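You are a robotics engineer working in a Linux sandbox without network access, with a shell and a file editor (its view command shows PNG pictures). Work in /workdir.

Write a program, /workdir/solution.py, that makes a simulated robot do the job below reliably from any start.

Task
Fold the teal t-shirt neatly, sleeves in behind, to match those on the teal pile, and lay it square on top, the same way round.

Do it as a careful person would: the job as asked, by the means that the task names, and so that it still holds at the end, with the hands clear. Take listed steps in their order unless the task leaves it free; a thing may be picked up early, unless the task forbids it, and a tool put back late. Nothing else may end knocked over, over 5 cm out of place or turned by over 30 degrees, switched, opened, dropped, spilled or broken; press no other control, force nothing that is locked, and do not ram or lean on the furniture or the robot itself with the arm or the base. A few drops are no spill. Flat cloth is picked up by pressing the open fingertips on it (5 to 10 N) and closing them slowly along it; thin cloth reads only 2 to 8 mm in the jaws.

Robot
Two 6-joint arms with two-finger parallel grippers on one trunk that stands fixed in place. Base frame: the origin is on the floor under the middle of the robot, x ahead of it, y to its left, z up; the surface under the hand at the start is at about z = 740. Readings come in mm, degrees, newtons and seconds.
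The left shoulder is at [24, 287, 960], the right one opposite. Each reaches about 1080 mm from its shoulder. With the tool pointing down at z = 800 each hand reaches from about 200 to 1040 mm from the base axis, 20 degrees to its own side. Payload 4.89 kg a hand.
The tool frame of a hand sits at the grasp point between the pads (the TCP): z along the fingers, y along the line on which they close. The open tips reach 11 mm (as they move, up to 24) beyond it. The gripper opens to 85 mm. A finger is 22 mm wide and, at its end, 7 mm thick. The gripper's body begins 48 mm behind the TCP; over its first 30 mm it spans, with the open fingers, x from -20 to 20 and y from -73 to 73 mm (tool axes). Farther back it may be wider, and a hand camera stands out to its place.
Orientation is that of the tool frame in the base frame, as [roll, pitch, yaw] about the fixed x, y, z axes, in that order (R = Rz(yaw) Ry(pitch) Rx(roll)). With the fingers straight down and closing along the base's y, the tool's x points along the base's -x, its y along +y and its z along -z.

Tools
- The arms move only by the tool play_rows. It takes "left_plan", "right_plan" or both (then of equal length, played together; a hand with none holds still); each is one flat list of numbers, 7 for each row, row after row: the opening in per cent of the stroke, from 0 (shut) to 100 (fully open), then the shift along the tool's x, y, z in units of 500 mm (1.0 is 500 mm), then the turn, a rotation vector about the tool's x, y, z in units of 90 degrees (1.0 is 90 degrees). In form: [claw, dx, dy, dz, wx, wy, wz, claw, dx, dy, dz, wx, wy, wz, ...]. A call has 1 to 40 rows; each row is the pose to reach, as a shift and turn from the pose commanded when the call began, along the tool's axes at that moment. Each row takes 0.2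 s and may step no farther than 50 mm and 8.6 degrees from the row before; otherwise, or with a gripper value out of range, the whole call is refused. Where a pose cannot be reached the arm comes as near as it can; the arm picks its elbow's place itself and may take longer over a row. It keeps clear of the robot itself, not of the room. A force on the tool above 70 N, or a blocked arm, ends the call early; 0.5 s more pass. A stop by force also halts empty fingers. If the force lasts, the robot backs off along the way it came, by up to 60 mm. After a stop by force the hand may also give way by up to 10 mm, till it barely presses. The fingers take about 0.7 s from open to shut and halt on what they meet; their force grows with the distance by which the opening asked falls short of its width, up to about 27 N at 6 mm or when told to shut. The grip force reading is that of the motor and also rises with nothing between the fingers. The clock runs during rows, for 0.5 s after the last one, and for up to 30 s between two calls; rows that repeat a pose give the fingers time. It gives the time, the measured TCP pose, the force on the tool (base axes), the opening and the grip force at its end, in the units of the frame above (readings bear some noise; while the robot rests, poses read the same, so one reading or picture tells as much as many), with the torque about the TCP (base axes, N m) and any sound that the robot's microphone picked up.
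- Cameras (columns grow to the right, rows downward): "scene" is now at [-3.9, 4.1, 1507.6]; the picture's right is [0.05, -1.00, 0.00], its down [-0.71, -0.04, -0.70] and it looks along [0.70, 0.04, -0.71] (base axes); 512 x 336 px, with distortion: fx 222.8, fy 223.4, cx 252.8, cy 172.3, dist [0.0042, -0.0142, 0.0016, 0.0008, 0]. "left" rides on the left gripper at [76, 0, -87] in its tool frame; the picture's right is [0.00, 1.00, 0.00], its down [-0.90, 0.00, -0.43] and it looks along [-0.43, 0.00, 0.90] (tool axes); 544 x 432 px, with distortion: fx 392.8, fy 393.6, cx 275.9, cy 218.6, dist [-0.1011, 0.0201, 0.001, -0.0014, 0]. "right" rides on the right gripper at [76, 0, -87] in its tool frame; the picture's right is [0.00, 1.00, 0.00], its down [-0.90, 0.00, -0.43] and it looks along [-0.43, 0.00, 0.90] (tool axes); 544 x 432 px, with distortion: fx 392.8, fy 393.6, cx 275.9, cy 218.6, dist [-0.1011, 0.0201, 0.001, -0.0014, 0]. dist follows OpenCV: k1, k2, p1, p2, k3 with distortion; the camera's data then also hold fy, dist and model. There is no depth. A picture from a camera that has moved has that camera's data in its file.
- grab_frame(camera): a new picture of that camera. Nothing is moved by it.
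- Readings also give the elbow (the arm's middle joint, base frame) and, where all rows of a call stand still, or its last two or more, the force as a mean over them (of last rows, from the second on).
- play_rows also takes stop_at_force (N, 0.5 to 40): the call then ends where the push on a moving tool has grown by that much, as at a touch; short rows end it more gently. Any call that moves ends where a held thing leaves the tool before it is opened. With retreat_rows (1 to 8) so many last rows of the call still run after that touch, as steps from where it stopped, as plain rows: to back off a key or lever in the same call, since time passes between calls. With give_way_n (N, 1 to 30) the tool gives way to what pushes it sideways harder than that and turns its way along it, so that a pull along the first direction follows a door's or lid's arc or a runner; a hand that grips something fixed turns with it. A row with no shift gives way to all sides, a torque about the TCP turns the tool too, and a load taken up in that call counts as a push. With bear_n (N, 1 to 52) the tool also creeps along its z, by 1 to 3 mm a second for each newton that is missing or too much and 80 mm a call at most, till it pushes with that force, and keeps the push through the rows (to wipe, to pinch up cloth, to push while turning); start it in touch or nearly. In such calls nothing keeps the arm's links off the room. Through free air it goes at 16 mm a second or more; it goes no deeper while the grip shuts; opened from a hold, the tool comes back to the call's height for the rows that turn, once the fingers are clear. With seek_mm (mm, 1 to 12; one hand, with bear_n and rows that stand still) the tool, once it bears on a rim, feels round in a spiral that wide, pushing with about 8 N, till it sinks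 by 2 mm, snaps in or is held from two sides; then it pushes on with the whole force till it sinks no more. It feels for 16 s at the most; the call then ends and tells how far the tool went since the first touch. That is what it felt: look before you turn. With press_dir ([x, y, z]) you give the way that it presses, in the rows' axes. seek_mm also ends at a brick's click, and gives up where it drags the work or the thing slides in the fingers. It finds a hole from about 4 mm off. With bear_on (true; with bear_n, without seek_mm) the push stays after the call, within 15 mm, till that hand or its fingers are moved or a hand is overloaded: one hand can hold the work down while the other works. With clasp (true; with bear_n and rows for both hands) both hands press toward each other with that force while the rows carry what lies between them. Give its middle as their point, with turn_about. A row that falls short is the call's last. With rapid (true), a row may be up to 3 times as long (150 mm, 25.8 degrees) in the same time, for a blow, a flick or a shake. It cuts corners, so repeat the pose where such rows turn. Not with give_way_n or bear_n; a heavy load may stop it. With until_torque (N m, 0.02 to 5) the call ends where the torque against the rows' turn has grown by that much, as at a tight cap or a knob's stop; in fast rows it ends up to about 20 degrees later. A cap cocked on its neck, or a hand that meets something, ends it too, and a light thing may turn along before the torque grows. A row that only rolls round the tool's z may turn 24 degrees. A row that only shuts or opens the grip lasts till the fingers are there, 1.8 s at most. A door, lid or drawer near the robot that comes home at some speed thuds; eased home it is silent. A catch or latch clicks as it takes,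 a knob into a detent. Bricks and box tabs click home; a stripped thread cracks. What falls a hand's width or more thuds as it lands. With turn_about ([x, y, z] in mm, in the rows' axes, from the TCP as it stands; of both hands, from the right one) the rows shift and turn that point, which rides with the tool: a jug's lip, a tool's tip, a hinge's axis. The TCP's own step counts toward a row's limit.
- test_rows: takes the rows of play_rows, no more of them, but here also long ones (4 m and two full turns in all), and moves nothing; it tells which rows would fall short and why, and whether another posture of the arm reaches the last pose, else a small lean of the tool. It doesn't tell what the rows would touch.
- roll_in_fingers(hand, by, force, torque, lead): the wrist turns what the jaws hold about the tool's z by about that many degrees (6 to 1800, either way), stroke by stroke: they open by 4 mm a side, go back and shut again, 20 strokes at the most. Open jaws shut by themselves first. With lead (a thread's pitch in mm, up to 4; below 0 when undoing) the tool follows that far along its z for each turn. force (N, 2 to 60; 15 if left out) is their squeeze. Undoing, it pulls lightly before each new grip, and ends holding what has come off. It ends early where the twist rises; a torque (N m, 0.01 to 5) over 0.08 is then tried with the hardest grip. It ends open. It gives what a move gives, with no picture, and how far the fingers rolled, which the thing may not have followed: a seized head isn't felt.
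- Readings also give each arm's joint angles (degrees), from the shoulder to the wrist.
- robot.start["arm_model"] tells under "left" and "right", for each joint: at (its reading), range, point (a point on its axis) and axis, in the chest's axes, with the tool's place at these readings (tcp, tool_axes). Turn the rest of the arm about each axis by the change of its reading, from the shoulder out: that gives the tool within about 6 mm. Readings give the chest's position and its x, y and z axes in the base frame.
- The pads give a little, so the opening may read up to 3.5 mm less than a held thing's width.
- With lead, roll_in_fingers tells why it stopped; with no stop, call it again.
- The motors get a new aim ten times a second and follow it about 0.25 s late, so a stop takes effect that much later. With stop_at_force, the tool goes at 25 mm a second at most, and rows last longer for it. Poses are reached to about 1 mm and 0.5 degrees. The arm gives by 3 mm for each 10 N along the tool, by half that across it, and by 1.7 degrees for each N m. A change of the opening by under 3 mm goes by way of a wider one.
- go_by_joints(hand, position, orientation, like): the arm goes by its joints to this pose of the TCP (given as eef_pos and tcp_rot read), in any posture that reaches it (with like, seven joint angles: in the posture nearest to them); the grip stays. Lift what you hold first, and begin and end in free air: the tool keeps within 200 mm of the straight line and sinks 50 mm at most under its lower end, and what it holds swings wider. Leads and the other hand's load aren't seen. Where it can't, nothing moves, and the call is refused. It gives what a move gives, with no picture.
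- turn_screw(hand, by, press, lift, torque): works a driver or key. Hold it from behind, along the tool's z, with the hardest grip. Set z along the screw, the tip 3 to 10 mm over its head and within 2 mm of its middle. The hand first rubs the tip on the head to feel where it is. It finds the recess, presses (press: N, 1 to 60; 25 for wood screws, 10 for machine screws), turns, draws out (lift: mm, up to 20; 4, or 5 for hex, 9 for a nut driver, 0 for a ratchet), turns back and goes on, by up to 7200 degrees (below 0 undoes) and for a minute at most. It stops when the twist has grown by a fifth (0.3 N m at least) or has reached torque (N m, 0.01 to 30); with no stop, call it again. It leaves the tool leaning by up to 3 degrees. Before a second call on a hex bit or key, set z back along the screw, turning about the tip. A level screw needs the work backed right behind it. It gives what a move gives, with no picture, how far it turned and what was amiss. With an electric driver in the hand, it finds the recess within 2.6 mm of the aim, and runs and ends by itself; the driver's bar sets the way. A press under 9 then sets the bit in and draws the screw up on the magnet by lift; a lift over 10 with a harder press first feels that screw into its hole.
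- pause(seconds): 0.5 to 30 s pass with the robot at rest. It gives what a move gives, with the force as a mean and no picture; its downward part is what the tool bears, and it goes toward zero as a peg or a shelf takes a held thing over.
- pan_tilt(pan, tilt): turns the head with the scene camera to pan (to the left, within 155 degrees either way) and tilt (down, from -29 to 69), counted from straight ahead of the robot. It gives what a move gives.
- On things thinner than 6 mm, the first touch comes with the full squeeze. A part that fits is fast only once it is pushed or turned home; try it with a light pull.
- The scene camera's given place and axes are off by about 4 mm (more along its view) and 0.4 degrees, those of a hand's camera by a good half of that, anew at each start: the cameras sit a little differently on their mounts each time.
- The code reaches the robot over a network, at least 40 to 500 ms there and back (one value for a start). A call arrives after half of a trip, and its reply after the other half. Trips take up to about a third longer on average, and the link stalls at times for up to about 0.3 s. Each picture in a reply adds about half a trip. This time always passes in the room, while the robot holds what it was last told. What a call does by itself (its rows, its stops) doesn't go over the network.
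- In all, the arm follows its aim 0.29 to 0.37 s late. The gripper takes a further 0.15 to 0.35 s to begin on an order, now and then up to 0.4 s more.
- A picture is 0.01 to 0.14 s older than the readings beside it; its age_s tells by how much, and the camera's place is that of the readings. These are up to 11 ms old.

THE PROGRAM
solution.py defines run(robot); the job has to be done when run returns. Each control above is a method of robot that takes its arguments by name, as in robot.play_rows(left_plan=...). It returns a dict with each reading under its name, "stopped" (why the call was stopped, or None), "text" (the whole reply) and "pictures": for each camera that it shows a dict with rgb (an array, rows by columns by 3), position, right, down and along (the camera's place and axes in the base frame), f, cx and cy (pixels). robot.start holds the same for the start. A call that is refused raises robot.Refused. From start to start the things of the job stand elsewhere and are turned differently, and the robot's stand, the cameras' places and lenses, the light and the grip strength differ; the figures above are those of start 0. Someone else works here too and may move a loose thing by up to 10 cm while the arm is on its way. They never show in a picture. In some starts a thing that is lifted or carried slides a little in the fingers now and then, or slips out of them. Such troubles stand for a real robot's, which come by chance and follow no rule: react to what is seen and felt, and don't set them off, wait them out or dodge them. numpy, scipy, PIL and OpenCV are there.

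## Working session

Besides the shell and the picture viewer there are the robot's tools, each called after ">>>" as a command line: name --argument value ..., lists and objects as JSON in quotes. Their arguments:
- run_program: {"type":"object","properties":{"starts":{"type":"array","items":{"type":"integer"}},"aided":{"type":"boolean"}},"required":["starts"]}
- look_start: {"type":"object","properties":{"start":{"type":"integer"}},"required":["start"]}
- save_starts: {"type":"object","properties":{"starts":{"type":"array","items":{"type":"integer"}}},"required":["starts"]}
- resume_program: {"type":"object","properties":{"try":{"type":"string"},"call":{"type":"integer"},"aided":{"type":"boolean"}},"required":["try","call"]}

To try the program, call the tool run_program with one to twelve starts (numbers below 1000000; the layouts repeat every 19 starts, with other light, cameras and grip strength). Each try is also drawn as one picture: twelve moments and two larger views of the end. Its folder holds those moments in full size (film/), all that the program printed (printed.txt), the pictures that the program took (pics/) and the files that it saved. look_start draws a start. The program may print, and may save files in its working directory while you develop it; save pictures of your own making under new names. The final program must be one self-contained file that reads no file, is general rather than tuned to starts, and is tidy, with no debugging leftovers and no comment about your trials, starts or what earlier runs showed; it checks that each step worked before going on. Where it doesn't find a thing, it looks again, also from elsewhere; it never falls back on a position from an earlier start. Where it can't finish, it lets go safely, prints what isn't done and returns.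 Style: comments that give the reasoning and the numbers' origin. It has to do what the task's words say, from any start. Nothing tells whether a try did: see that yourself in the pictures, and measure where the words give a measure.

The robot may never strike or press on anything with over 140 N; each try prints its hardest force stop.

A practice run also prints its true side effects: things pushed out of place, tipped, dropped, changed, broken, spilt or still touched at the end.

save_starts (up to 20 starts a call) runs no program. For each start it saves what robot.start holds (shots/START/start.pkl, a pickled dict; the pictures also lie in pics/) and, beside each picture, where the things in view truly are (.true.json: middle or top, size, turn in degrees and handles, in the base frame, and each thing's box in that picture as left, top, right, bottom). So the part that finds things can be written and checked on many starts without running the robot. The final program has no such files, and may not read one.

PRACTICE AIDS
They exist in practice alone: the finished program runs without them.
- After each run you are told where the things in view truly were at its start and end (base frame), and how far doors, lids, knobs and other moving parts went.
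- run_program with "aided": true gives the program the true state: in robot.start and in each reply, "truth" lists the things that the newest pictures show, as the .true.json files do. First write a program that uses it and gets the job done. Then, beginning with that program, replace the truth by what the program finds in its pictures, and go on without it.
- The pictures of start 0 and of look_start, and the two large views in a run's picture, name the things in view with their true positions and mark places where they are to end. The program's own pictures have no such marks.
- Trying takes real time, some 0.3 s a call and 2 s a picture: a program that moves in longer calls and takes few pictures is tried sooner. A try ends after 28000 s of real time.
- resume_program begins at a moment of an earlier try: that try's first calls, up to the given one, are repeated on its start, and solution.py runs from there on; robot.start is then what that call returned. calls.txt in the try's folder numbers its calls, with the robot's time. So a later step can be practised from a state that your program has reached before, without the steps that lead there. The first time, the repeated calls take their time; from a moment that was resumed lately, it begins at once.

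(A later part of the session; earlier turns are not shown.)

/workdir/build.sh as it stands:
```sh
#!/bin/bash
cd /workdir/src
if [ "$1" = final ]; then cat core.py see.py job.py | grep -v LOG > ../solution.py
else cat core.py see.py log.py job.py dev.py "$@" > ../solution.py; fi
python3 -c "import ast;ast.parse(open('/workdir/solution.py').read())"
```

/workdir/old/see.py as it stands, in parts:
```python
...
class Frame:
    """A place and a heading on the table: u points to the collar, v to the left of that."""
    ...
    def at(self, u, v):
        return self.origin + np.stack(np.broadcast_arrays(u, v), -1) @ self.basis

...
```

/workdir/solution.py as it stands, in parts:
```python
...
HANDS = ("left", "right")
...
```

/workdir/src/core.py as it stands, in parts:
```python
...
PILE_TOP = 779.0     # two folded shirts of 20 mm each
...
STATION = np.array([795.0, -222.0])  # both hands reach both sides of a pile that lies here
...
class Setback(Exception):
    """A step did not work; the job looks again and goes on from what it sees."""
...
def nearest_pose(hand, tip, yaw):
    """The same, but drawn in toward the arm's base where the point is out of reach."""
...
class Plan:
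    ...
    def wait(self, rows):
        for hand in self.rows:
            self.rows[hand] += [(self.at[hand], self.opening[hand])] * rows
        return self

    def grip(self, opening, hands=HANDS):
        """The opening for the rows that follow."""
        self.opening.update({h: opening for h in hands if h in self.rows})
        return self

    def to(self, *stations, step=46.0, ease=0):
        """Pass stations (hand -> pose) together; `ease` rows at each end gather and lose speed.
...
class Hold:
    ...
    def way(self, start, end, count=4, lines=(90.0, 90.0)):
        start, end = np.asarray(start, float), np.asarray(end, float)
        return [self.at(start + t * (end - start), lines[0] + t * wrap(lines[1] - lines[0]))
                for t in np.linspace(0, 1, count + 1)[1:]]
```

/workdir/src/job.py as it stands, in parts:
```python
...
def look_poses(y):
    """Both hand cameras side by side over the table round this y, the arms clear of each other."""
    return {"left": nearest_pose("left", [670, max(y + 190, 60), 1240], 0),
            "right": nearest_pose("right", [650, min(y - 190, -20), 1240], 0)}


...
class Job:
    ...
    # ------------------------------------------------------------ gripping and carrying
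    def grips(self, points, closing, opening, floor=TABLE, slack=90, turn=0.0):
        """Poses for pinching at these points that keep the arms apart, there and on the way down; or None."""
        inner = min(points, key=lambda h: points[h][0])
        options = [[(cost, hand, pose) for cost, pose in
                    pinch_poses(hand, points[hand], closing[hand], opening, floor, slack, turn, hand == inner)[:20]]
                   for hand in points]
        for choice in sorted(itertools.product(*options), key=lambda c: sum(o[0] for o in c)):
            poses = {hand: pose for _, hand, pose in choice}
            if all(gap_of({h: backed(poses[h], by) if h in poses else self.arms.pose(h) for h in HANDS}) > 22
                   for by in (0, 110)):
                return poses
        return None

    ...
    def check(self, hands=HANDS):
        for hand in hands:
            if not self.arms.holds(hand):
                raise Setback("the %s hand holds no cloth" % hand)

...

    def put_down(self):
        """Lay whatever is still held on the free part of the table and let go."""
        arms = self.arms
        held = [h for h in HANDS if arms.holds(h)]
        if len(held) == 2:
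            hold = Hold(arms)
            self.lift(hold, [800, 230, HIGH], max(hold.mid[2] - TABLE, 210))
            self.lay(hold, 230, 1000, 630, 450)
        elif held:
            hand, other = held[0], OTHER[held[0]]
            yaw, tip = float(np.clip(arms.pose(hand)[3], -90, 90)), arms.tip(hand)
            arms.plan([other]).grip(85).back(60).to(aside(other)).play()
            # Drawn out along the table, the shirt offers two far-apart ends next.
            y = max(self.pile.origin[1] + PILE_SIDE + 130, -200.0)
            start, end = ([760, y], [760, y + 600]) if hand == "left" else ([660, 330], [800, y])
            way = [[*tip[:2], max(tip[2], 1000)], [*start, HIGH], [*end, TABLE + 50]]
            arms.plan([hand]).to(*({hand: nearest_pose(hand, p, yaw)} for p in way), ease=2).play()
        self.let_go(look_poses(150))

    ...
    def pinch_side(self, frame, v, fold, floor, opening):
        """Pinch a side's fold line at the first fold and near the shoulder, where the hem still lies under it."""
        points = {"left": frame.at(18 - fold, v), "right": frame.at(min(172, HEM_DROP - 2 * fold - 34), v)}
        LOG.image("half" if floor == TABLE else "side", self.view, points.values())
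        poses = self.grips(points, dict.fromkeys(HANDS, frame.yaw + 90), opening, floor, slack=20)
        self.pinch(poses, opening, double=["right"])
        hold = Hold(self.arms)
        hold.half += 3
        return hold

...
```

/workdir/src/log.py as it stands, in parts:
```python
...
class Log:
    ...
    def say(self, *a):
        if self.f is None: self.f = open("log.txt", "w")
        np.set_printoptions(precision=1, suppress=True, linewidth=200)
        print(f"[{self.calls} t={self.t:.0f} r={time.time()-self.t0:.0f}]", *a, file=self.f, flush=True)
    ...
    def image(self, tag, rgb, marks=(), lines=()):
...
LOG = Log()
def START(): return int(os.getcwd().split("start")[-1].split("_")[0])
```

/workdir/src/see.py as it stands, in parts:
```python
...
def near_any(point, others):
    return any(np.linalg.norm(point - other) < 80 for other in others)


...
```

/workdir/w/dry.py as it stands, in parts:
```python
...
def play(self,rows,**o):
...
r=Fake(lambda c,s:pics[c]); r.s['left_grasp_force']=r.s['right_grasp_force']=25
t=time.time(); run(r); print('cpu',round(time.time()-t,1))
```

View /workdir/w/a.png

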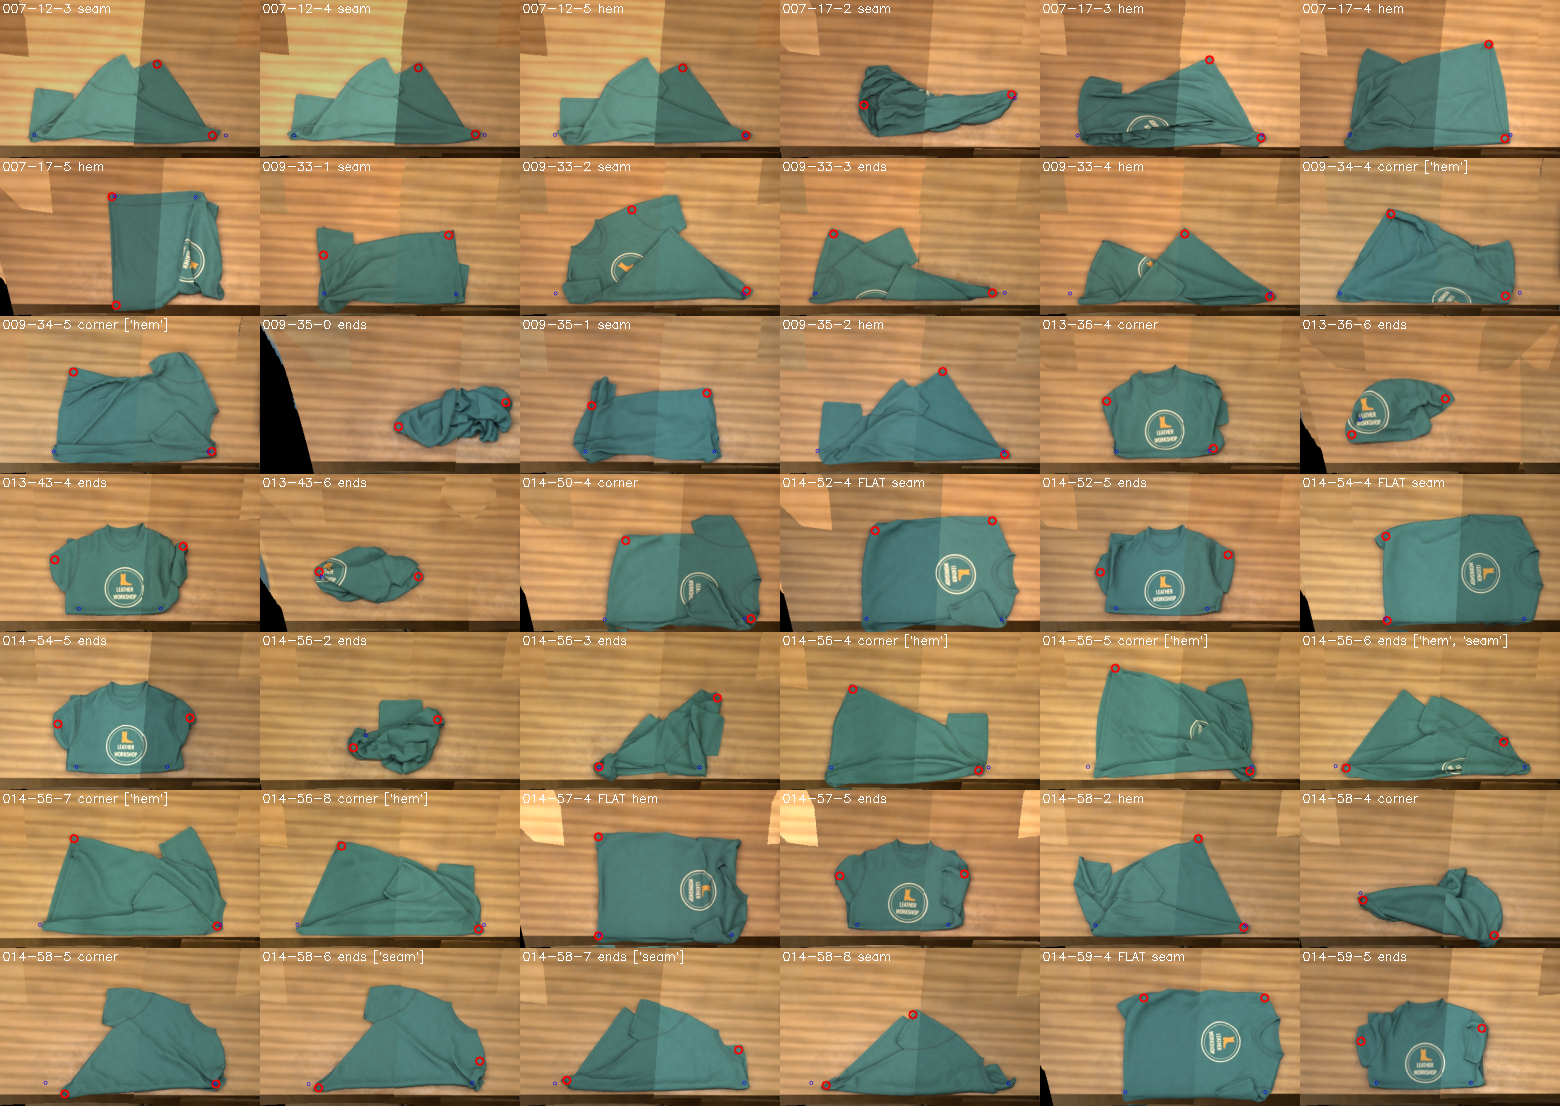

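```bash
cd /workdir; sed -i 's/return any(np.linalg.norm(point - other) < 80 for other in others)/return any(np.linalg.norm(point - other) < 100 for other in others)/' src/see.py
cat > src/dev.py <<'EOF'



_run = run
def run(robot):
    try: _run(robot)
    except Exception:
        import traceback
        LOG.say(traceback.format_exc()); print("EXC", traceback.format_exc().splitlines()[-1][:80])
    LOG.say("end")
EOF
cat > src/force.py <<'EOF'

# practice only: forced troubles
PATIENCE = 400.0
K = START() % 12
class Done(BaseException): pass
ST = {"hang": 0, "fired": False, "flat": 0}
def drop(job, hands):
    ST["fired"] = True; LOG.say("FORCED drop", hands)
    job.arms.plan(hands).grip(60).wait(2).grip(0).wait(1).play()
    job.check()
_hang, _lift, _half, _side, _top, _hem, _left = Job.hang_up, Job.lift, Job.find_halved, Job.lay_side, Job.look_at_top, Job.fold_hem, Job.time_left
def hang_up(self, *a, **k):
    hold = _hang(self, *a, **k); ST["hang"] += 1
    plan = {1: (2, ["right"]), 2: (2, ["left"]), 3: (3, ["right"]), 4: (3, ["left"]), 5: (4, ["left"]), 6: (4, ["right"]), 10: (1, ["left", "right"]), 0: (1, ["left"])}.get(K)
    if plan and plan[0] == ST["hang"]: drop(self, plan[1])
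    return hold
def fold_hem(self, mask, frame):
    ST["flat"] += 1
    if ST["fired"] and self.arms.now["time"] > 262:
        LOG.image("flat", self.view); LOG.say("FLAT AGAIN"); raise Done
    if K == 8 and not ST["fired"]:
        def lift(s, *a, **k):
            Job.lift = _lift; _lift(s, *a, **k); drop(s, ["right"])
        Job.lift = lift
    _hem(self, mask, frame)
    if K == 7 and not ST["fired"]:
        ST["fired"] = True; raise Setback("FORCED reject of the half")
def lay_side(self, hold, *stations):
    if K == 11 and not ST["fired"]:
        line = self.pile.yaw + 180; u, v, h = stations[1]
        self.arms.plan().to(*hold.way(hold.mid, [*self.pile.at(u, v + 60), PILE_TOP + h], 3, (hold.line, line)), step=30, ease=2).play()
        drop(self, ["left"])
    _side(self, hold, *stations)
    if K == 9 and not ST["fired"] and len(stations) == 2:
        _top(self); ST["fired"] = True; raise Setback("FORCED reject of the top")
Job.hang_up, Job.fold_hem, Job.lay_side = hang_up, fold_hem, lay_side
Job.time_left = lambda self: _left(self) + (170 if self.covered and self.arms.now["time"] < 290 else 0)
_run2 = run
def run(robot):
    try: _run2(robot)
    except Done: LOG.say("end")
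EOF
./build.sh; python3 w/regress2.py 009 013 014 | sed 's/np.float64//g' | grep -v "ends |  corner |  hem | FLAT"; cat w/fake.py
cat > w/dry2.py <<'EOF'
import sys
src=open('/workdir/w/dry.py').read().replace("t=time.time(); run(r); print('cpu',round(time.time()-t,1))","")
exec(src)
TWO_HALVES=9
if len(sys.argv)>2:
    job=Job(r); job.pile=Frame(STATION if sys.argv[3]=='s' else home,0); hand=sys.argv[2]
    job.arms.plan().to(look_poses(100)).play()
    job.arms.plan().grip(0,[hand]).to({'left':nearest_pose('left',[820,500,1360],60),'right':nearest_pose('right',[820,-100,1360],-40)}).play()
    job.arms.holds=lambda h:h==hand
    LOG.say('put_down'); job.put_down(); LOG.say(job.held)
else: run(r)
EOF
for k in 0 1 2; do python3 w/dry2.py $k; grep -A4 thin /tmp/dry_start$k/log.txt | cut -c1-150; grep "SETBACK\|Error" /tmp/dry_start$k/log.txt; done; for h in left right; do for p in s h; do python3 w/dry2.py 0 $h $p; echo $h $p; grep -A9 put_down /tmp/dry_start0/log.txt | cut -c1-150; done; done
```

```text
009-26  ends
009-28  ends
009-32  ends
009-33  ends |  seam | [(0.46)] seam | [(0.24)] ends |  hem | FLAT[(1.0)] hem | [(1.0)] corner['corner']
009-35  ends |  seam |  hem
014-50  ends |  corner |  hem | [(0.58)] corner | [(0.69)] corner
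014-56  ends |  corner |  ends |  ends |  corner['hem'] |  corner['hem'] |  ends['hem', 'seam'] |  corner['hem'] |  corner['hem']
014-58  ends |  corner |  hem |  corner |  ends['seam'] |  ends['seam'] |  ends['seam'] |  seam
"""A kinematic stand-in for the robot, to catch crashes and refused rows before spending simulator time."""
import sys, os, pickle, numpy as np
from scipy.spatial.transform import Rotation as Rot
class Fake:
    class Refused(Exception): pass
    def __init__(self, pics):
        self.start = pickle.load(open('/workdir/shots/0/start.pkl','rb')); self.s = dict(self.start); self.pics = pics; self.s['text']=''
    def rep(self, **k): return {**self.s, 'pictures': {}, **k}
    def pan_tilt(self, pan, tilt): return self.rep()
    def pause(self, seconds): self.s['time']+=seconds; return self.rep()
    def grab_frame(self, camera): self.s['time']+=.2; return self.rep(pictures={camera: self.pics(camera, self.s)})
    def play_rows(self, **k):
        for h in ('left','right'):
            if h+'_plan' not in k: continue
            P=np.array(k[h+'_plan']).reshape(-1,7); assert 1<=len(P)<=40
            assert P[:,0].min()>=0 and P[:,0].max()<=100
            m=3 if k.get('rapid') else 1
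            Q=np.vstack([np.zeros(7),P]); R=Rot.from_rotvec(Q[:,4:]*np.pi/2)
            assert np.linalg.norm(np.diff(Q[:,1:4],axis=0),axis=1).max()*500<=50*m, 'step'
            assert np.degrees((R[:-1].inv()*R[1:]).magnitude()).max()<=8.6*m, 'turn'
            R0=Rot.from_euler('xyz',self.s[h+'_tcp_rot'],degrees=True)
            i=len(P)//2 if 'stop_at_force' in k else -1
            self.s[h+'_eef_pos']=list(np.array(self.s[h+'_eef_pos'])+R0.apply(Q[i,1:4]*500))
            self.s[h+'_tcp_rot']=list((R0*R[i]).as_euler('xyz',degrees=True)); self.s[h+'_gripper_width']=max(4,P[-1,0]*.85)
        self.s['time']+=.2*len(P)+.8
        return self.rep()
[41 t=154 r=2]   thin right 20
[41 t=154 r=2]    !! 3 gap/span/roll/low/wall/lean [ 38. 794.  29. 760. 171.  12.]
[42 t=155 r=2] pinch {'right': array([834.9,  77.1, 763. ,  -3.9,  12. ,  -0.8])}
[42 t=155 r=2]    !! 7 gap/span/roll/low/wall/lean [ 13. 777.  30. 760. 167.  12.]
[43 t=158 r=2]    !! 19 gap/span/roll/low/wall/lean [ 19. 770.  29. 760. 174.  12.]
--
[50 t=185 r=2]   thin right 23
[50 t=185 r=2]       3 gap/span/roll/low/wall/lean [ 52. 788.  36. 796.  88.   0.]
[51 t=186 r=2] pinch {'right': array([850.8, -92. , 798.4,   3. ,   0. ,   0. ])}
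[51 t=186 r=2]    !! 7 gap/span/roll/low/wall/lean [ 23. 778.  36. 796.  84.   0.]
[52 t=188 r=2]    !! 19 gap/span/roll/low/wall/lean [ 22. 752.  36. 796.  87.   0.]
[41 t=155 r=2]   thin right 10
[41 t=155 r=2]    !! 16 gap/span/roll/low/wall/lean [ 38. 788.  32. 770. 158.  21.]
[42 t=159 r=2]       16 gap/span/roll/low/wall/lean [ 63. 784.  44. 808.  34.  21.]
[43 t=163 r=2]   let go [(array([ 637.7, -362.3,  807. ]), 4.0, 25.0), (array([ 896.6, -366.8,  807. ]), 4.0, 25.0)]
[43 t=163 r=2]       21 gap/span/roll/low/wall/lean [ 59. 777.  44. 808.  34.  21.]
--
[47 t=178 r=2]   thin right 26
[47 t=178 r=2]       3 gap/span/roll/low/wall/lean [ 55. 795.  30. 796. 187.   0.]
[48 t=179 r=2] pinch {'right': array([860.3, -95.8, 798.4,  -1. ,   0. ,   0. ])}
[48 t=179 r=2]    !! 7 gap/span/roll/low/wall/lean [ 26. 785.  30. 796. 184.   0.]
[49 t=182 r=2]    !! 19 gap/span/roll/low/wall/lean [ 25. 759.  30. 796. 187.   0.]
[41 t=153 r=2]   thin right 10
[41 t=153 r=2]    !! 16 gap/span/roll/low/wall/lean [ 38. 787.  28. 770.  46.  21.]
[42 t=157 r=2]       16 gap/span/roll/low/wall/lean [ 66. 785.  41. 808. -80.  18.]
[43 t=161 r=2]   let go [(array([ 630.8, -354. ,  807. ]), 4.0, 25.0), (array([ 886.8, -371.9,  807. ]), 4.0, 25.0)]
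[43 t=161 r=2]       21 gap/span/roll/low/wall/lean [ 68. 778.  41. 808. -80.  18.]
--
[47 t=176 r=2]   thin right 29
[47 t=176 r=2]       3 gap/span/roll/low/wall/lean [ 55. 797.  27. 796.  75.   0.]
[48 t=177 r=2] pinch {'right': array([867. , -97.8, 798.4,  -4. ,   0. ,   0. ])}
[48 t=177 r=2]    !! 7 gap/span/roll/low/wall/lean [ 29. 789.  27. 796.  74.   0.]
[49 t=179 r=2]    !! 19 gap/span/roll/low/wall/lean [ 28. 765.  27. 796.  76.   0.]
left s
[2 t=5 r=0] put_down
[2 t=5 r=0]       14 gap/span/roll/low/wall/lean [ 455.  791.   53.  902. -130.   39.]
[3 t=9 r=0]       30 gap/span/roll/low/wall/lean [ 398.  783.   78.  792. -130.   36.]
[4 t=15 r=0]   let go [(array([760., 651., 790.]), 4.0, 25.0), (array([ 480., -480., 1150.]), 85.0, 25.0)]
[4 t=15 r=0]       17 gap/span/roll/low/wall/lean [ 289.  772.   31.  792. -130.    6.]
[5 t=20 r=0] [array([760., 651.])]
left h
[2 t=5 r=0] put_down
[2 t=5 r=0]       14 gap/span/roll/low/wall/lean [ 455.  791.   53.  902. -130.   39.]
[3 t=9 r=0]       35 gap/span/roll/low/wall/lean [ 269.  782.   96.  792. -130.   60.]
[5 t=17 r=1]   let go [(array([760., 400., 790.]), 4.0, 25.0), (array([ 480., -480., 1150.]), 85.0, 25.0)]
[5 t=17 r=1]       17 gap/span/roll/low/wall/lean [ 289.  772.   51.  792. -130.    6.]
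[6 t=21 r=1] [array([760., 400.])]
right s
[2 t=5 r=0] put_down
[2 t=5 r=0]    !! 12 gap/span/roll/low/wall/lean [445. 805.  54. 902.  65.  39.]
[3 t=8 r=0]       26 gap/span/roll/low/wall/lean [261. 785.  87. 792.  75.  66.]
[4 t=14 r=0]   let go [(array([ 480.,  680., 1150.]), 85.0, 25.0), (array([800.,  51., 790.]), 4.0, 25.0)]
[4 t=14 r=0]       15 gap/span/roll/low/wall/lean [289. 796.  64. 792. 102.   6.]
[5 t=18 r=0] [array([800.,  51.])]
right h
[2 t=5 r=0] put_down
[2 t=5 r=0]    !! 12 gap/span/roll/low/wall/lean [445. 805.  54. 902.  65.  39.]
[3 t=8 r=0]       29 gap/span/roll/low/wall/lean [263. 784.  87. 792.  37.  66.]
[4 t=15 r=0]   let go [(array([ 480.,  680., 1150.]), 85.0, 25.0), (array([ 800., -200.,  790.]), 4.0, 25.0)]
[4 t=15 r=0]       15 gap/span/roll/low/wall/lean [289. 772.  48. 792.  33.   6.]
[5 t=19 r=0] [array([ 800., -200.])]
```

```bash
cd /workdir; python3 - <<'EOF'
def sub(path, old, new):
    s=open(path).read(); assert s.count(old)==1,(path,old,s.count(old)); open(path,'w').write(s.replace(old,new))
job='src/job.py'
sub(job,'''slack=90, turn=0.0):
        """Poses for pinching at these points that keep the arms apart, there and on the way down; or None."""''','''slack=90, turn=0.0, room=22):
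        """Poses for pinching at these points with `room` between the arms, there and on the way down; or None."""''')
sub(job,'''for h in HANDS}) > 22
''','''for h in HANDS}) > room
''')
sub(job,'''        poses = self.grips(points, dict.fromkeys(HANDS, frame.yaw + 90), opening, floor, slack=20)
''','''        how = points, dict.fromkeys(HANDS, frame.yaw + 90), opening, floor
        poses = self.grips(*how, slack=20, room=47) or self.grips(*how, slack=20)  # 47 leaves room for a second try
''')
EOF
./build.sh; for k in 0 1 2; do python3 w/dry2.py $k; grep -B3 -A4 thin /tmp/dry_start$k/log.txt | cut -c1-150 | grep "pinch\|thin\|!!"; grep "SETBACK\|Error" /tmp/dry_start$k/log.txt; done; ./build.sh force.py; cp solution.py w/sol_015.py; for k in 0 3 7 8 9 11; do python3 w/dry.py $k; grep "FORCED\|SETBACK\|Error" /tmp/dry_start$k/log.txt | cut -c1-100| head -4; done
```

```text
[41 t=154 r=2]   thin right 31
[42 t=155 r=2] pinch {'right': array([834.9,  77.1, 763. ,  -3.9,  12. ,  -0.8])}
[42 t=155 r=2]    !! 7 gap/span/roll/low/wall/lean [ 28. 777.  30. 760. 167.  12.]
[43 t=158 r=2]    !! 19 gap/span/roll/low/wall/lean [ 30. 770.  29. 760. 174.  12.]
[48 t=176 r=2]    !! 16 gap/span/roll/low/wall/lean [ 40. 797.  36. 796.  48.   0.]
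[50 t=185 r=2]   thin right 23
[51 t=186 r=2] pinch {'right': array([850.8, -92. , 798.4,   3. ,   0. ,   0. ])}
[51 t=186 r=2]    !! 7 gap/span/roll/low/wall/lean [ 23. 778.  36. 796.  84.   0.]
[52 t=188 r=2]    !! 19 gap/span/roll/low/wall/lean [ 22. 752.  36. 796.  87.   0.]
[41 t=155 r=2]   thin right 32
[42 t=157 r=2] pinch {'right': array([842.7,  86. , 763.4,   0. ,  16. ,   0. ])}
[42 t=157 r=2]    !! 7 gap/span/roll/low/wall/lean [ 33. 768.  26. 761. 270.  16.]
[43 t=159 r=2]    !! 19 gap/span/roll/low/wall/lean [ 32. 766.  26. 760. 279.  16.]
[48 t=178 r=2]    !! 16 gap/span/roll/low/wall/lean [ 47. 804.  30. 796. 148.   0.]
[50 t=186 r=2]   thin right 26
[51 t=188 r=2] pinch {'right': array([860.3, -95.8, 798.4,  -1. ,   0. ,   0. ])}
[51 t=188 r=2]    !! 7 gap/span/roll/low/wall/lean [ 26. 785.  30. 796. 184.   0.]
[52 t=190 r=2]    !! 19 gap/span/roll/low/wall/lean [ 25. 759.  30. 796. 187.   0.]
[41 t=153 r=2]   thin right 23
[42 t=155 r=2] pinch {'right': array([849.9,  95.2, 763.6,   3.9,  20. ,   1.4])}
[42 t=155 r=2]    !! 7 gap/span/roll/low/wall/lean [ 23. 762.  25. 761. 161.  20.]
[43 t=157 r=2]    !! 19 gap/span/roll/low/wall/lean [ 22. 762.  25. 760. 172.  20.]
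[48 t=175 r=2]    !! 16 gap/span/roll/low/wall/lean [ 52. 806.  27. 796.  38.   0.]
[50 t=184 r=2]   thin right 29
[51 t=185 r=2] pinch {'right': array([867. , -97.8, 798.4,  -4. ,   0. ,   0. ])}
[51 t=185 r=2]    !! 7 gap/span/roll/low/wall/lean [ 29. 789.  27. 796.  74.   0.]
[52 t=188 r=2]    !! 19 gap/span/roll/low/wall/lean [ 28. 765.  27. 796.  76.   0.]
cpu 1.9
[7 t=19 r=1] FORCED drop ['left']
cpu 1.9
[19 t=67 r=1] FORCED drop ['right']
Starting over: FORCED reject of the half.
EXC IndexError: list index out of range
cpu 1.5
[32 t=126 r=2] SETBACK FORCED reject of the half
IndexError: list index out of range
cpu 2.0
[30 t=116 r=1] FORCED drop ['right']
Starting over: FORCED reject of the top.
EXC IndexError: pop from empty list
cpu 1.9
[57 t=205 r=2] SETBACK FORCED reject of the top
IndexError: pop from empty list
cpu 1.9
[45 t=165 r=2] FORCED drop ['left']
```

>>> run_program --starts '[60,61,62,63,64,65,66,67,68,69,70,71]'

```text
start 60: the program ran to its end; ended at 323 s after 122 calls; force stops 0; side effects: none; picture: runs/015_start60/film.png
truly, at the start (base frame, mm): teal t-shirt middle [801.0, -94.0, 761.0], its own corners (two of the hem, then the upper outer ends) [[637.0, -180.0, 742.0], [658.0, -237.0, 742.0], [879.0, -128.0, 786.0], [730.0, -121.0, 767.0]], the middle of its top edge [857.0, 71.0, 767.0], 24% lying open; folded teal t-shirt middle [798.0, -526.0, 769.0], turned -89.0 degrees; folded teal t-shirt middle [816.0, -533.0, 749.0], turned -92.0 degrees
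truly, at the end (base frame, mm): teal t-shirt middle [778.0, -545.0, 794.0], its own corners (two of the hem, then the upper outer ends) [[719.0, -429.0, 780.0], [944.0, -618.0, 780.0], [859.0, -508.0, 780.0], [811.0, -522.0, 791.0]], the middle of its top edge [951.0, -505.0, 781.0], 29% lying open
Starting over: the left hand holds no cloth.

start 61: the program ran to its end; ended at 129 s after 49 calls; force stops 0; side effects: none; picture: runs/015_start61/film.png
truly, at the start (base frame, mm): teal t-shirt middle [797.0, -16.0, 761.0], its own corners (two of the hem, then the upper outer ends) [[712.0, -180.0, 742.0], [761.0, -215.0, 742.0], [881.0, 1.0, 786.0], [755.0, -79.0, 767.0]], the middle of its top edge [749.0, 151.0, 767.0], 24% lying open; folded teal t-shirt middle [891.0, -483.0, 769.0], turned -87.0 degrees
truly, at the end (base frame, mm): teal t-shirt middle [842.0, 230.0, 747.0], its own corners (two of the hem, then the upper outer ends) [[557.0, -42.0, 732.0], [937.0, -68.0, 742.0], [855.0, 318.0, 741.0], [600.0, 446.0, 742.0]], the middle of its top edge [959.0, 484.0, 772.0], 69% lying open
Starting over: the right hand holds no cloth.
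Not done: the left hand fell short.
The hands could not be drawn back: the left hand fell short.

start 62: the program ran to its end; ended at 333 s after 130 calls; force stops 0; side effects: none; picture: runs/015_start62/film.png
truly, at the start (base frame, mm): teal t-shirt middle [837.0, -22.0, 761.0], its own corners (two of the hem, then the upper outer ends) [[675.0, -111.0, 742.0], [697.0, -167.0, 742.0], [916.0, -54.0, 786.0], [767.0, -50.0, 767.0]], the middle of its top edge [890.0, 144.0, 767.0], 24% lying open; folded teal t-shirt middle [799.0, -488.0, 769.0], turned -90.0 degrees; folded teal t-shirt middle [817.0, -496.0, 749.0], turned -92.0 degrees
truly, at the end (base frame, mm): teal t-shirt middle [807.0, -497.0, 792.0], its own corners (two of the hem, then the upper outer ends) [[943.0, -464.0, 783.0], [950.0, -573.0, 784.0], [848.0, -470.0, 780.0], [875.0, -484.0, 780.0]], the middle of its top edge [992.0, -477.0, 781.0], 29% lying open
Starting over: the left hand holds no cloth.

start 63: the program ran to its end; ended at 284 s after 101 calls; force stops 0; side effects: none; picture: runs/015_start63/film.png
truly, at the start (base frame, mm): teal t-shirt middle [831.0, -27.0, 761.0], its own corners (two of the hem, then the upper outer ends) [[738.0, -186.0, 742.0], [785.0, -223.0, 742.0], [915.0, -13.0, 786.0], [785.0, -87.0, 767.0]], the middle of its top edge [791.0, 143.0, 767.0], 24% lying open; folded teal t-shirt middle [819.0, -488.0, 769.0], turned -89.0 degrees; folded teal t-shirt middle [837.0, -496.0, 749.0], turned -92.0 degrees
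truly, at the end (base frame, mm): teal t-shirt middle [818.0, -507.0, 791.0], its own corners (two of the hem, then the upper outer ends) [[981.0, -434.0, 781.0], [939.0, -531.0, 781.0], [892.0, -488.0, 780.0], [834.0, -506.0, 787.0]], the middle of its top edge [1000.0, -461.0, 783.0], 30% lying open
Starting over: the right hand holds no cloth.

start 64: the program ran to its end; ended at 365 s after 135 calls; force stops 0; side effects: none; picture: runs/015_start64/film.png
truly, at the start (base frame, mm): teal t-shirt middle [792.0, -7.0, 761.0], its own corners (two of the hem, then the upper outer ends) [[641.0, -113.0, 742.0], [669.0, -167.0, 742.0], [875.0, -30.0, 786.0], [726.0, -43.0, 767.0]], the middle of its top edge [826.0, 164.0, 767.0], 24% lying open; folded teal t-shirt middle [824.0, -484.0, 769.0], turned -88.0 degrees; folded teal t-shirt middle [842.0, -489.0, 749.0], turned -90.0 degrees
truly, at the end (base frame, mm): teal t-shirt middle [859.0, 72.0, 745.0], its own corners (two of the hem, then the upper outer ends) [[1038.0, 427.0, 763.0], [689.0, 426.0, 744.0], [559.0, -99.0, 721.0], [945.0, -90.0, 741.0]], the middle of its top edge [857.0, -214.0, 742.0], 82% lying open
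Starting over: the left hand holds no cloth.

start 65: the program ran to its end; ended at 305 s after 115 calls; force stops 0; side effects: none; picture: runs/015_start65/film.png
truly, at the start (base frame, mm): teal t-shirt middle [774.0, -16.0, 761.0], its own corners (two of the hem, then the upper outer ends) [[646.0, -148.0, 742.0], [683.0, -196.0, 742.0], [859.0, -23.0, 786.0], [715.0, -63.0, 767.0]], the middle of its top edge [776.0, 159.0, 767.0], 24% lying open
truly, at the end (base frame, mm): teal t-shirt middle [830.0, -506.0, 790.0], its own corners (two of the hem, then the upper outer ends) [[955.0, -478.0, 781.0], [970.0, -624.0, 782.0], [898.0, -491.0, 780.0], [867.0, -524.0, 784.0]], the middle of its top edge [1015.0, -482.0, 781.0], 31% lying open
Starting over: the left hand holds no cloth.

start 66: the program ran to its end; ended at 303 s after 107 calls; force stops 0; side effects: none; picture: runs/015_start66/film.png
truly, at the start (base frame, mm): teal t-shirt middle [776.0, -53.0, 761.0], its own corners (two of the hem, then the upper outer ends) [[658.0, -195.0, 742.0], [698.0, -240.0, 742.0], [861.0, -54.0, 786.0], [721.0, -105.0, 767.0]], the middle of its top edge [765.0, 120.0, 767.0], 24% lying open
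truly, at the end (base frame, mm): teal t-shirt middle [918.0, 173.0, 749.0], its own corners (two of the hem, then the upper outer ends) [[1002.0, 595.0, 746.0], [713.0, 317.0, 747.0], [938.0, 28.0, 766.0], [702.0, 180.0, 741.0]], the middle of its top edge [932.0, -84.0, 752.0], 47% lying open
Starting over: the right hand holds no cloth.
Not done: the left hand fell short.
The hands could not be drawn back: the left hand fell short.

start 67: the program ran to its end; ended at 269 s after 104 calls; force stops 0; side effects: none; picture: runs/015_start67/film.png
truly, at the start (base frame, mm): teal t-shirt middle [813.0, -34.0, 761.0], its own corners (two of the hem, then the upper outer ends) [[747.0, -206.0, 742.0], [800.0, -235.0, 742.0], [894.0, -7.0, 786.0], [778.0, -100.0, 767.0]], the middle of its top edge [746.0, 127.0, 767.0], 24% lying open; folded teal t-shirt middle [836.0, -480.0, 769.0], turned -87.0 degrees; folded teal t-shirt middle [852.0, -484.0, 749.0], turned -90.0 degrees
truly, at the end (base frame, mm): teal t-shirt middle [844.0, 63.0, 745.0], its own corners (two of the hem, then the upper outer ends) [[996.0, 410.0, 747.0], [631.0, 410.0, 743.0], [757.0, -66.0, 741.0], [925.0, -122.0, 750.0]], the middle of its top edge [834.0, -232.0, 742.0], 78% lying open
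Starting over: FORCED reject of the half.

start 68: the program ran to its end; ended at 451 s after 154 calls; force stops 0; side effects: none; picture: runs/015_start68/film.png
truly, at the start (base frame, mm): teal t-shirt middle [785.0, -76.0, 761.0], its own corners (two of the hem, then the upper outer ends) [[677.0, -226.0, 742.0], [721.0, -268.0, 742.0], [870.0, -71.0, 786.0], [734.0, -132.0, 767.0]], the middle of its top edge [761.0, 97.0, 767.0], 24% lying open; folded teal t-shirt middle [870.0, -526.0, 769.0], turned -91.0 degrees; folded teal t-shirt middle [887.0, -536.0, 749.0], turned -94.0 degrees
truly, at the end (base frame, mm): teal t-shirt middle [752.0, 21.0, 744.0], its own corners (two of the hem, then the upper outer ends) [[943.0, 361.0, 742.0], [564.0, 360.0, 695.0], [650.0, -130.0, 746.0], [855.0, -143.0, 741.0]], the middle of its top edge [775.0, -176.0, 760.0], 68% lying open
Starting over: the right hand holds no cloth.
Not done: the shirt does not open out.

start 69: the program ran to its end; ended at 409 s after 159 calls; force stops 0; side effects: none; picture: runs/015_start69/film.png
truly, at the start (base frame, mm): teal t-shirt middle [859.0, -134.0, 761.0], its own corners (two of the hem, then the upper outer ends) [[750.0, -283.0, 742.0], [793.0, -325.0, 742.0], [945.0, -130.0, 786.0], [808.0, -189.0, 767.0]], the middle of its top edge [838.0, 39.0, 767.0], 24% lying open
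truly, at the end (base frame, mm): teal t-shirt middle [849.0, 30.0, 746.0], its own corners (two of the hem, then the upper outer ends) [[1029.0, 391.0, 759.0], [622.0, 346.0, 742.0], [564.0, -145.0, 714.0], [936.0, -114.0, 741.0]], the middle of its top edge [901.0, -254.0, 742.0], 78% lying open
Starting over: FORCED reject of the top.

start 70: the program ran to its end; ended at 304 s after 106 calls; force stops 0; side effects: none; picture: runs/015_start70/film.png
truly, at the start (base frame, mm): teal t-shirt middle [859.0, -30.0, 761.0], its own corners (two of the hem, then the upper outer ends) [[743.0, -174.0, 742.0], [784.0, -218.0, 742.0], [945.0, -30.0, 786.0], [805.0, -83.0, 767.0]], the middle of its top edge [846.0, 143.0, 767.0], 24% lying open
truly, at the end (base frame, mm): teal t-shirt middle [858.0, -486.0, 792.0], its own corners (two of the hem, then the upper outer ends) [[986.0, -442.0, 780.0], [997.0, -533.0, 781.0], [894.0, -466.0, 780.0], [936.0, -421.0, 793.0]], the middle of its top edge [1048.0, -480.0, 781.0], 30% lying open
Starting over: the left hand holds no cloth.

start 71: the program ran to its end; ended at 415 s after 162 calls; force stops 0; side effects: none; picture: runs/015_start71/film.png
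truly, at the start (base frame, mm): teal t-shirt middle [802.0, -149.0, 761.0], its own corners (two of the hem, then the upper outer ends) [[719.0, -314.0, 742.0], [768.0, -348.0, 742.0], [886.0, -131.0, 786.0], [760.0, -212.0, 767.0]], the middle of its top edge [752.0, 18.0, 767.0], 24% lying open
truly, at the end (base frame, mm): teal t-shirt middle [920.0, 193.0, 748.0], its own corners (two of the hem, then the upper outer ends) [[720.0, 23.0, 742.0], [1007.0, -171.0, 773.0], [685.0, 142.0, 748.0], [860.0, 504.0, 746.0]], the middle of its top edge [891.0, 456.0, 751.0], 48% lying open
Starting over: the left hand holds no cloth.
Not done: the shirt does not open out.
```

```bash
cd /workdir; for k in 60 61 62 63 64 65 66 67 68 69 70 71; do echo == $k; grep "FORCED\|SETBACK\|kind\|hang\|taut\|SHORT\|thin\|shape\|half\|  top\|FLAT\|ring\|Error" runs/015_start$k/log.txt | grep -v "stopped:" | sed 's/ r=[0-9]*//' | cut -c1-330 | awk '{printf "%s ", $0} /kind|SETBACK|FORCED|shape|half|top|SHORT|FLAT/ {print ""}' | sed 's/\[[0-9]* t=\([0-9]*\)\]/@\1/g; s/  */ /g'; done
```

```text
== 60
@26 taut 541 @26 FORCED drop ['left'] 
@29 SETBACK the left hand holds no cloth 
@71 taut 578 @71 hang 400.0 548.0 0.0 @71 kind seam away 
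@102 taut 626 @102 hang 276.0 564.0 0.0 @102 kind corner toward 
@132 taut 647 @132 hang 348.0 552.0 0.0 @132 kind corner toward 
@162 taut 415 @162 hang 648.0 372.0 0.0 @162 kind hem away 
@192 taut 558 @192 hang 612.0 616.0 0.51 @203 ring 1.0 @203 shape [797.8 -22.3] 270.0 649.0 434.0 225.0 -228.0 
@232 ring 1.0 @232 half [706. 222.7] -0.0 105.0 238.0 3.0 476.0 
@253 ring 1.0 @253 half [706.2 222.5] -1.0 105.0 238.0 2.0 474.0 
@279 ring 1.0 @279 top [-68.6 -28.3] {'left': 9300, 'right': 0, 'end': 0} 
@303 ring 1.0 @303 top [-61.6 7.9] {'left': 0, 'right': 0, 'end': 0} 
== 61
@24 taut 537 @24 hang 316.0 576.0 0.0 @24 kind ends toward 
@55 taut 639 @55 FORCED drop ['right'] 
@58 SETBACK the right hand holds no cloth 
@103 taut 556 @103 hang 436.0 584.0 0.53 @103 kind seam away 
@114 ring 1.0 @114 shape [897.3 300.2] 76.0 636.0 410.0 230.0 -187.0 
@120 SHORT left [588.8 -37.8 776.2 36.7 0. 0. ] [606.3 39.8 936.9 30.2 -0.1 -0.2] ['left hand out of reach, approached as far as the arm can: row 17 (row 17: the arm would meet the other arm; short by 16.0 mm and 1.0 degrees)'] 
@120 SETBACK the left hand fell short 
@122 SHORT left [ 670. 340. 1260. 0. 0. -0.] [606.4 39.8 956.8 30.2 -0.1 -0.2] ['right hand out of reach, approached as far as the arm can: row 2 (row 2: the arm would meet the other arm; short by 20.0 mm and 0.0 degrees)'] 
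@124 SHORT left [ 606.5 40. 1016.8 30.2 -0.1 -0.2] [603.3 41.2 961. 30. 0.4 0.1] ['left hand out of reach, approached as far as the arm can: row 5 (row 5: the arm would meet the other arm; short by 21.0 mm and 0.0 degrees)', 'right hand out of reach, approached as far as the arm can: row 5 (row 5: the arm 
@129 SHORT left [ 606.1 39.3 1025.6 30.2 -0.2 -0.1] [603.3 40.6 968.4 29.7 -0.1 0.8] ['left hand out of reach, approached as far as the arm can: row 5 (row 5: the arm would meet the other arm; short by 21.0 mm and 0.0 degrees)', 'right hand out of reach, approached as far as the arm can: row 5 (row 5: the arm 
== 62
@24 taut 531 @24 hang 320.0 552.0 0.0 @24 kind ends toward 
@53 taut 615 @53 FORCED drop ['left'] 
@56 SETBACK the left hand holds no cloth 
@97 taut 563 @97 hang 328.0 464.0 0.03 @97 kind seam away 
@124 taut 450 @124 hang 644.0 412.0 0.64 @124 kind hem away 
@151 taut 575 @151 hang 568.0 572.0 0.0 @163 ring 0.54 @182 taut 445 @182 hang 596.0 412.0 0.0 @182 kind hem away 
@210 taut 602 @210 hang 552.0 616.0 0.71 @222 ring 1.0 @222 shape [841.6 -17. ] 273.0 653.0 422.0 213.0 -236.0 
@249 ring 1.0 @249 half [712.7 224.8] 1.0 108.0 235.0 2.0 461.0 
@268 ring 1.0 @268 half [712. 225.8] 1.0 107.0 238.0 2.0 463.0 
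@293 ring 1.0 @293 top [-52.4 -25.3] {'left': 11575, 'right': 0, 'end': 0} 
@315 ring 1.0 @315 top [-44.2 13.1] {'left': 0, 'right': 0, 'end': 0} 
== 63
@28 taut 528 @28 hang 332.0 572.0 0.0 @28 kind ends toward 
@61 taut 618 @61 hang 396.0 564.0 0.0 @61 kind corner toward 
@93 taut 450 @93 FORCED drop ['right'] 
@97 SETBACK the right hand holds no cloth 
@140 taut 551 @140 hang 624.0 556.0 0.0 @140 kind hem away 
@153 ring 1.0 @153 shape [795.1 10.1] 274.0 615.0 383.0 203.0 -206.0 
@184 ring 1.0 @184 half [709.1 222. ] -0.0 103.0 240.0 3.0 468.0 
@209 ring 1.0 @209 half [709.2 222. ] -0.0 104.0 240.0 3.0 468.0 
@238 ring 1.0 @238 top [-61.1 -31. ] {'left': 7375, 'right': 0, 'end': 0} 
@263 ring 1.0 @263 top [-55.7 11.1] {'left': 0, 'right': 0, 'end': 0} 
== 64
@26 taut 540 @26 hang 352.0 568.0 0.0 @26 kind ends toward 
@62 taut 645 @62 hang 392.0 584.0 0.0 @62 kind corner toward 
@91 taut 449 @91 FORCED drop ['left'] 
@94 SETBACK the left hand holds no cloth 
@135 taut 536 @135 hang 372.0 336.0 0.17 @135 kind seam away 
@146 ring 0.5 @166 taut 661 @166 hang 384.0 628.0 0.0 @166 kind corner away 
@196 taut 374 @196 hang 628.0 332.0 0.29 @196 kind hem away 
@208 ring 0.9 @208 shape [653.7 137.5] 180.0 461.0 380.0 143.0 -269.0 
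@231 taut 683 @231 hang 384.0 468.0 0.32 @231 kind corner away 
@243 ring 0.68 @263 taut 684 @263 hang 392.0 600.0 0.04 @263 kind ends away 
@293 taut 693 @293 hang 396.0 524.0 0.0 @293 kind corner toward 
@323 taut 423 @323 hang 644.0 416.0 0.0 @323 kind hem away 
@354 taut 560 @354 hang 540.0 576.0 0.51 @364 ring 1.0 @364 shape [901. -22.9] 271.0 659.0 456.0 164.0 -264.0 
@364 FLAT AGAIN 
== 65
@25 taut 541 @25 hang 320.0 576.0 0.0 @25 kind ends toward 
@57 taut 763 @57 hang 352.0 612.0 0.0 @57 kind corner toward 
@86 taut 459 @86 hang 644.0 428.0 0.44 @86 kind hem away 
@116 taut 531 @116 FORCED drop ['left'] 
@118 SETBACK the left hand holds no cloth 
@161 taut 570 @161 hang 548.0 592.0 0.0 @161 kind seam away 
@172 ring 1.0 @172 shape [751.9 55.6] 280.0 650.0 418.0 205.0 -139.0 
@203 ring 1.0 @203 half [720.4 215.9] 3.0 114.0 231.0 4.0 459.0 
@224 ring 1.0 @224 half [720.3 216.1] 3.0 113.0 228.0 4.0 459.0 
@251 ring 1.0 @251 top [-50.5 -29.1] {'left': 17468, 'right': 0, 'end': 0} 
@263 thin right 21 @287 ring 1.0 @287 top [-46.8 13.3] {'left': 0, 'right': 0, 'end': 0} 
== 66
@24 taut 532 @24 hang 344.0 584.0 0.0 @24 kind ends toward 
@54 taut 614 @54 hang 392.0 536.0 0.0 @54 kind corner toward 
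@83 taut 430 @83 hang 644.0 432.0 0.46 @83 kind hem away 
@112 taut 529 @112 FORCED drop ['right'] 
@116 SETBACK the right hand holds no cloth 
@157 taut 526 @157 hang 416.0 324.0 0.35 @157 kind hem away 
@168 ring 0.69 @185 taut 528 @185 hang 436.0 424.0 0.49 @185 kind hem away 
@197 ring 0.94 @217 taut 554 @217 hang 484.0 436.0 0.47 @217 kind seam away 
@228 ring 0.61 @247 taut 608 @247 hang 468.0 620.0 0.0 @247 kind seam away 
@278 taut 775 @278 hang 344.0 512.0 0.0 @278 kind corner away 
@294 SHORT left [ 994. 575.3 777.7 -118.5 9.6 17.6] [ 974.9 547.3 872. -116.6 8.9 17.3] ['left hand out of reach, approached as far as the arm can: row 16 (row 16: the arm would meet the other arm; short by 10.0 mm and 2.0 degrees)'] 
@294 SETBACK the left hand fell short 
@296 SHORT left [ 670. 340. 1260. -0. 0. 0.] [ 971. 541.6 893.7 -116.6 9. 17.3] ['right hand out of reach, approached as far as the arm can: row 2 (row 2: the arm would meet the other arm; short by 18.0 mm and 0.0 degrees)'] 
@298 SHORT left [ 961.8 523.8 950.3 -116.6 9. 17.3] [ 964.1 532.7 923.4 -116.6 9. 17.4] ['right hand out of reach, approached as far as the arm can: row 5 (row 5: the arm would meet the other arm; short by 14.0 mm and 0.0 degrees)'] 
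@300 SHORT left [ 670. 340. 1260. 0. 0. -0.] [ 960.5 525.6 942.7 -116.6 9.1 17.4] ['right hand out of reach, approached as far as the arm can: row 2 (row 2: the arm would meet the other arm; short by 7.0 mm and 0.0 degrees)'] 
@303 SHORT left [ 951.1 507.8 999.2 -116.6 9.1 17.4] [ 956.5 516.1 971.9 -116.6 9.2 17.4] ['right hand out of reach, approached as far as the arm can: row 5 (row 5: the arm would meet the other arm; short by 27.0 mm and 0.0 degrees)'] 
== 67
@22 taut 525 @22 hang 320.0 576.0 0.0 @22 kind ends toward 
@48 taut 609 @48 hang 384.0 552.0 0.0 @48 kind corner toward 
@75 taut 430 @75 hang 644.0 436.0 0.36 @75 kind hem away 
@103 taut 575 @103 hang 604.0 636.0 0.0 @113 ring 1.0 @113 shape [785.6 13.3] 272.0 629.0 402.0 233.0 -211.0 
@139 SETBACK FORCED reject of the half 
@150 ring 1.0 @167 taut 576 @167 hang 428.0 312.0 0.08 @167 kind corner toward 
@177 ring 0.5 @201 taut 556 @201 hang 624.0 500.0 0.0 @201 kind corner away 
@231 taut 769 @231 hang 432.0 332.0 0.03 @231 kind corner away 
@258 taut 621 @258 hang 532.0 636.0 0.39 @258 kind seam away 
@268 ring 1.0 @268 shape [826.6 -8.4] 271.0 649.0 424.0 237.0 -193.0 
@268 FLAT AGAIN 
== 68
@27 taut 538 @27 hang 332.0 568.0 0.0 @27 kind ends toward 
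@58 taut 620 @58 hang 380.0 540.0 0.0 @58 kind corner toward 
@90 taut 446 @90 hang 644.0 428.0 0.54 @90 kind hem away 
@122 taut 543 @122 hang 596.0 580.0 0.0 @133 ring 1.0 @133 shape [779. -8.9] 273.0 623.0 391.0 221.0 -195.0 
@157 FORCED drop ['right'] 
@160 SETBACK the right hand holds no cloth 
@206 taut 451 @206 hang 328.0 400.0 0.09 @206 kind hem away 
@240 taut 716 @240 hang 472.0 448.0 0.04 @240 kind ends away 
@270 taut 465 @270 hang 564.0 432.0 0.0 @270 kind hem away 
@303 taut 442 @303 hang 484.0 420.0 0.57 @303 kind seam away 
@314 ring 1.0 @333 taut 387 @333 hang 492.0 496.0 0.0 @333 kind seam away 
@368 taut 753 @368 hang 384.0 600.0 0.0 @368 kind ends away 
@401 taut 462 @401 hang 600.0 412.0 0.55 @401 kind hem away 
@434 taut 539 @434 hang 588.0 544.0 0.0 @447 ring 0.67 @447 SETBACK the shirt does not open out 
== 69
@22 taut 518 @22 hang 324.0 568.0 0.0 @22 kind ends toward 
@50 taut 617 @50 hang 400.0 516.0 0.0 @50 kind corner toward 
@78 taut 462 @78 hang 644.0 444.0 0.41 @78 kind hem away 
@105 taut 491 @105 hang 624.0 476.0 0.0 @116 ring 0.58 @135 taut 735 @135 hang 332.0 572.0 0.09 @135 kind corner toward 
@163 taut 650 @163 hang 424.0 588.0 0.28 @163 kind corner away 
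@174 ring 1.0 @174 shape [870.8 45.4] 277.0 656.0 465.0 184.0 -219.0 
@201 ring 1.0 @201 half [719.4 224.8] 2.0 110.0 226.0 4.0 396.0 
@221 ring 1.0 @221 half [719.3 224.6] 3.0 111.0 227.0 3.0 396.0 
@248 ring 1.0 @248 top [-61.4 -25.8] {'left': 0, 'right': 0, 'end': 0} 
@270 ring 1.0 @270 top [-59.9 4.5] {'left': 0, 'right': 0, 'end': 0} 
@270 SETBACK FORCED reject of the top 
@323 ring 0.72 @342 taut 477 @342 hang 280.0 392.0 0.09 @342 kind ends away 
@370 taut 439 @370 hang 620.0 384.0 0.0 @370 kind hem away 
@397 taut 619 @397 hang 496.0 620.0 0.3 @409 ring 0.96 @409 shape [878.5 -66.3] 276.0 661.0 459.0 189.0 -216.0 
@409 FLAT AGAIN 
== 70
@26 taut 534 @26 FORCED drop ['left', 'right'] 
@29 SETBACK the left hand holds no cloth 
@64 taut 514 @64 hang 304.0 532.0 0.0 @64 kind corner toward 
@101 taut 613 @101 hang 352.0 436.0 0.04 @101 kind corner toward 
@133 taut 439 @133 hang 644.0 416.0 0.22 @133 kind hem away 
@166 taut 575 @166 hang 592.0 604.0 0.0 @177 ring 1.0 @177 shape [794.2 39.1] 270.0 626.0 392.0 198.0 -222.0 
@207 ring 1.0 @207 half [712.7 210.1] 0.0 105.0 244.0 4.0 468.0 
@231 ring 1.0 @231 half [712.6 210. ] 1.0 106.0 244.0 4.0 465.0 
@259 ring 1.0 @259 top [-64.3 -30.4] {'left': 5593, 'right': 0, 'end': 0} 
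@282 ring 1.0 @282 top [-63. 8.9] {'left': 0, 'right': 0, 'end': 0} 
== 71
@28 taut 534 @28 hang 328.0 576.0 0.0 @28 kind ends toward 
@57 taut 622 @57 hang 396.0 556.0 0.01 @57 kind corner toward 
@87 taut 458 @87 hang 644.0 440.0 0.43 @87 kind hem away 
@115 taut 525 @115 hang 628.0 572.0 0.0 @126 ring 1.0 @126 shape [811.2 -4.1] 273.0 612.0 377.0 187.0 -225.0 
@153 ring 1.0 @153 half [711.6 221.3] 2.0 107.0 241.0 5.0 449.0 
@173 ring 1.0 @173 half [711.2 221.8] 2.0 107.0 241.0 4.0 449.0 
@184 thin right 32 @196 FORCED drop ['left'] 
@199 SETBACK the left hand holds no cloth 
@257 taut 387 @257 hang 300.0 360.0 0.36 @257 kind ends away 
@268 ring 1.0 @286 taut 521 @286 hang 436.0 436.0 0.21 @286 kind ends away 
@297 ring 0.69 @313 taut 407 @313 hang 568.0 388.0 0.0 @313 kind hem away 
@342 taut 538 @342 hang 476.0 424.0 0.23 @342 kind seam away 
@352 ring 0.38 @369 taut 451 @369 hang 544.0 412.0 0.0 @369 kind hem away 
@401 taut 692 @401 hang 312.0 444.0 0.0 @401 kind ends away 
@411 SETBACK the shirt does not open out 
```

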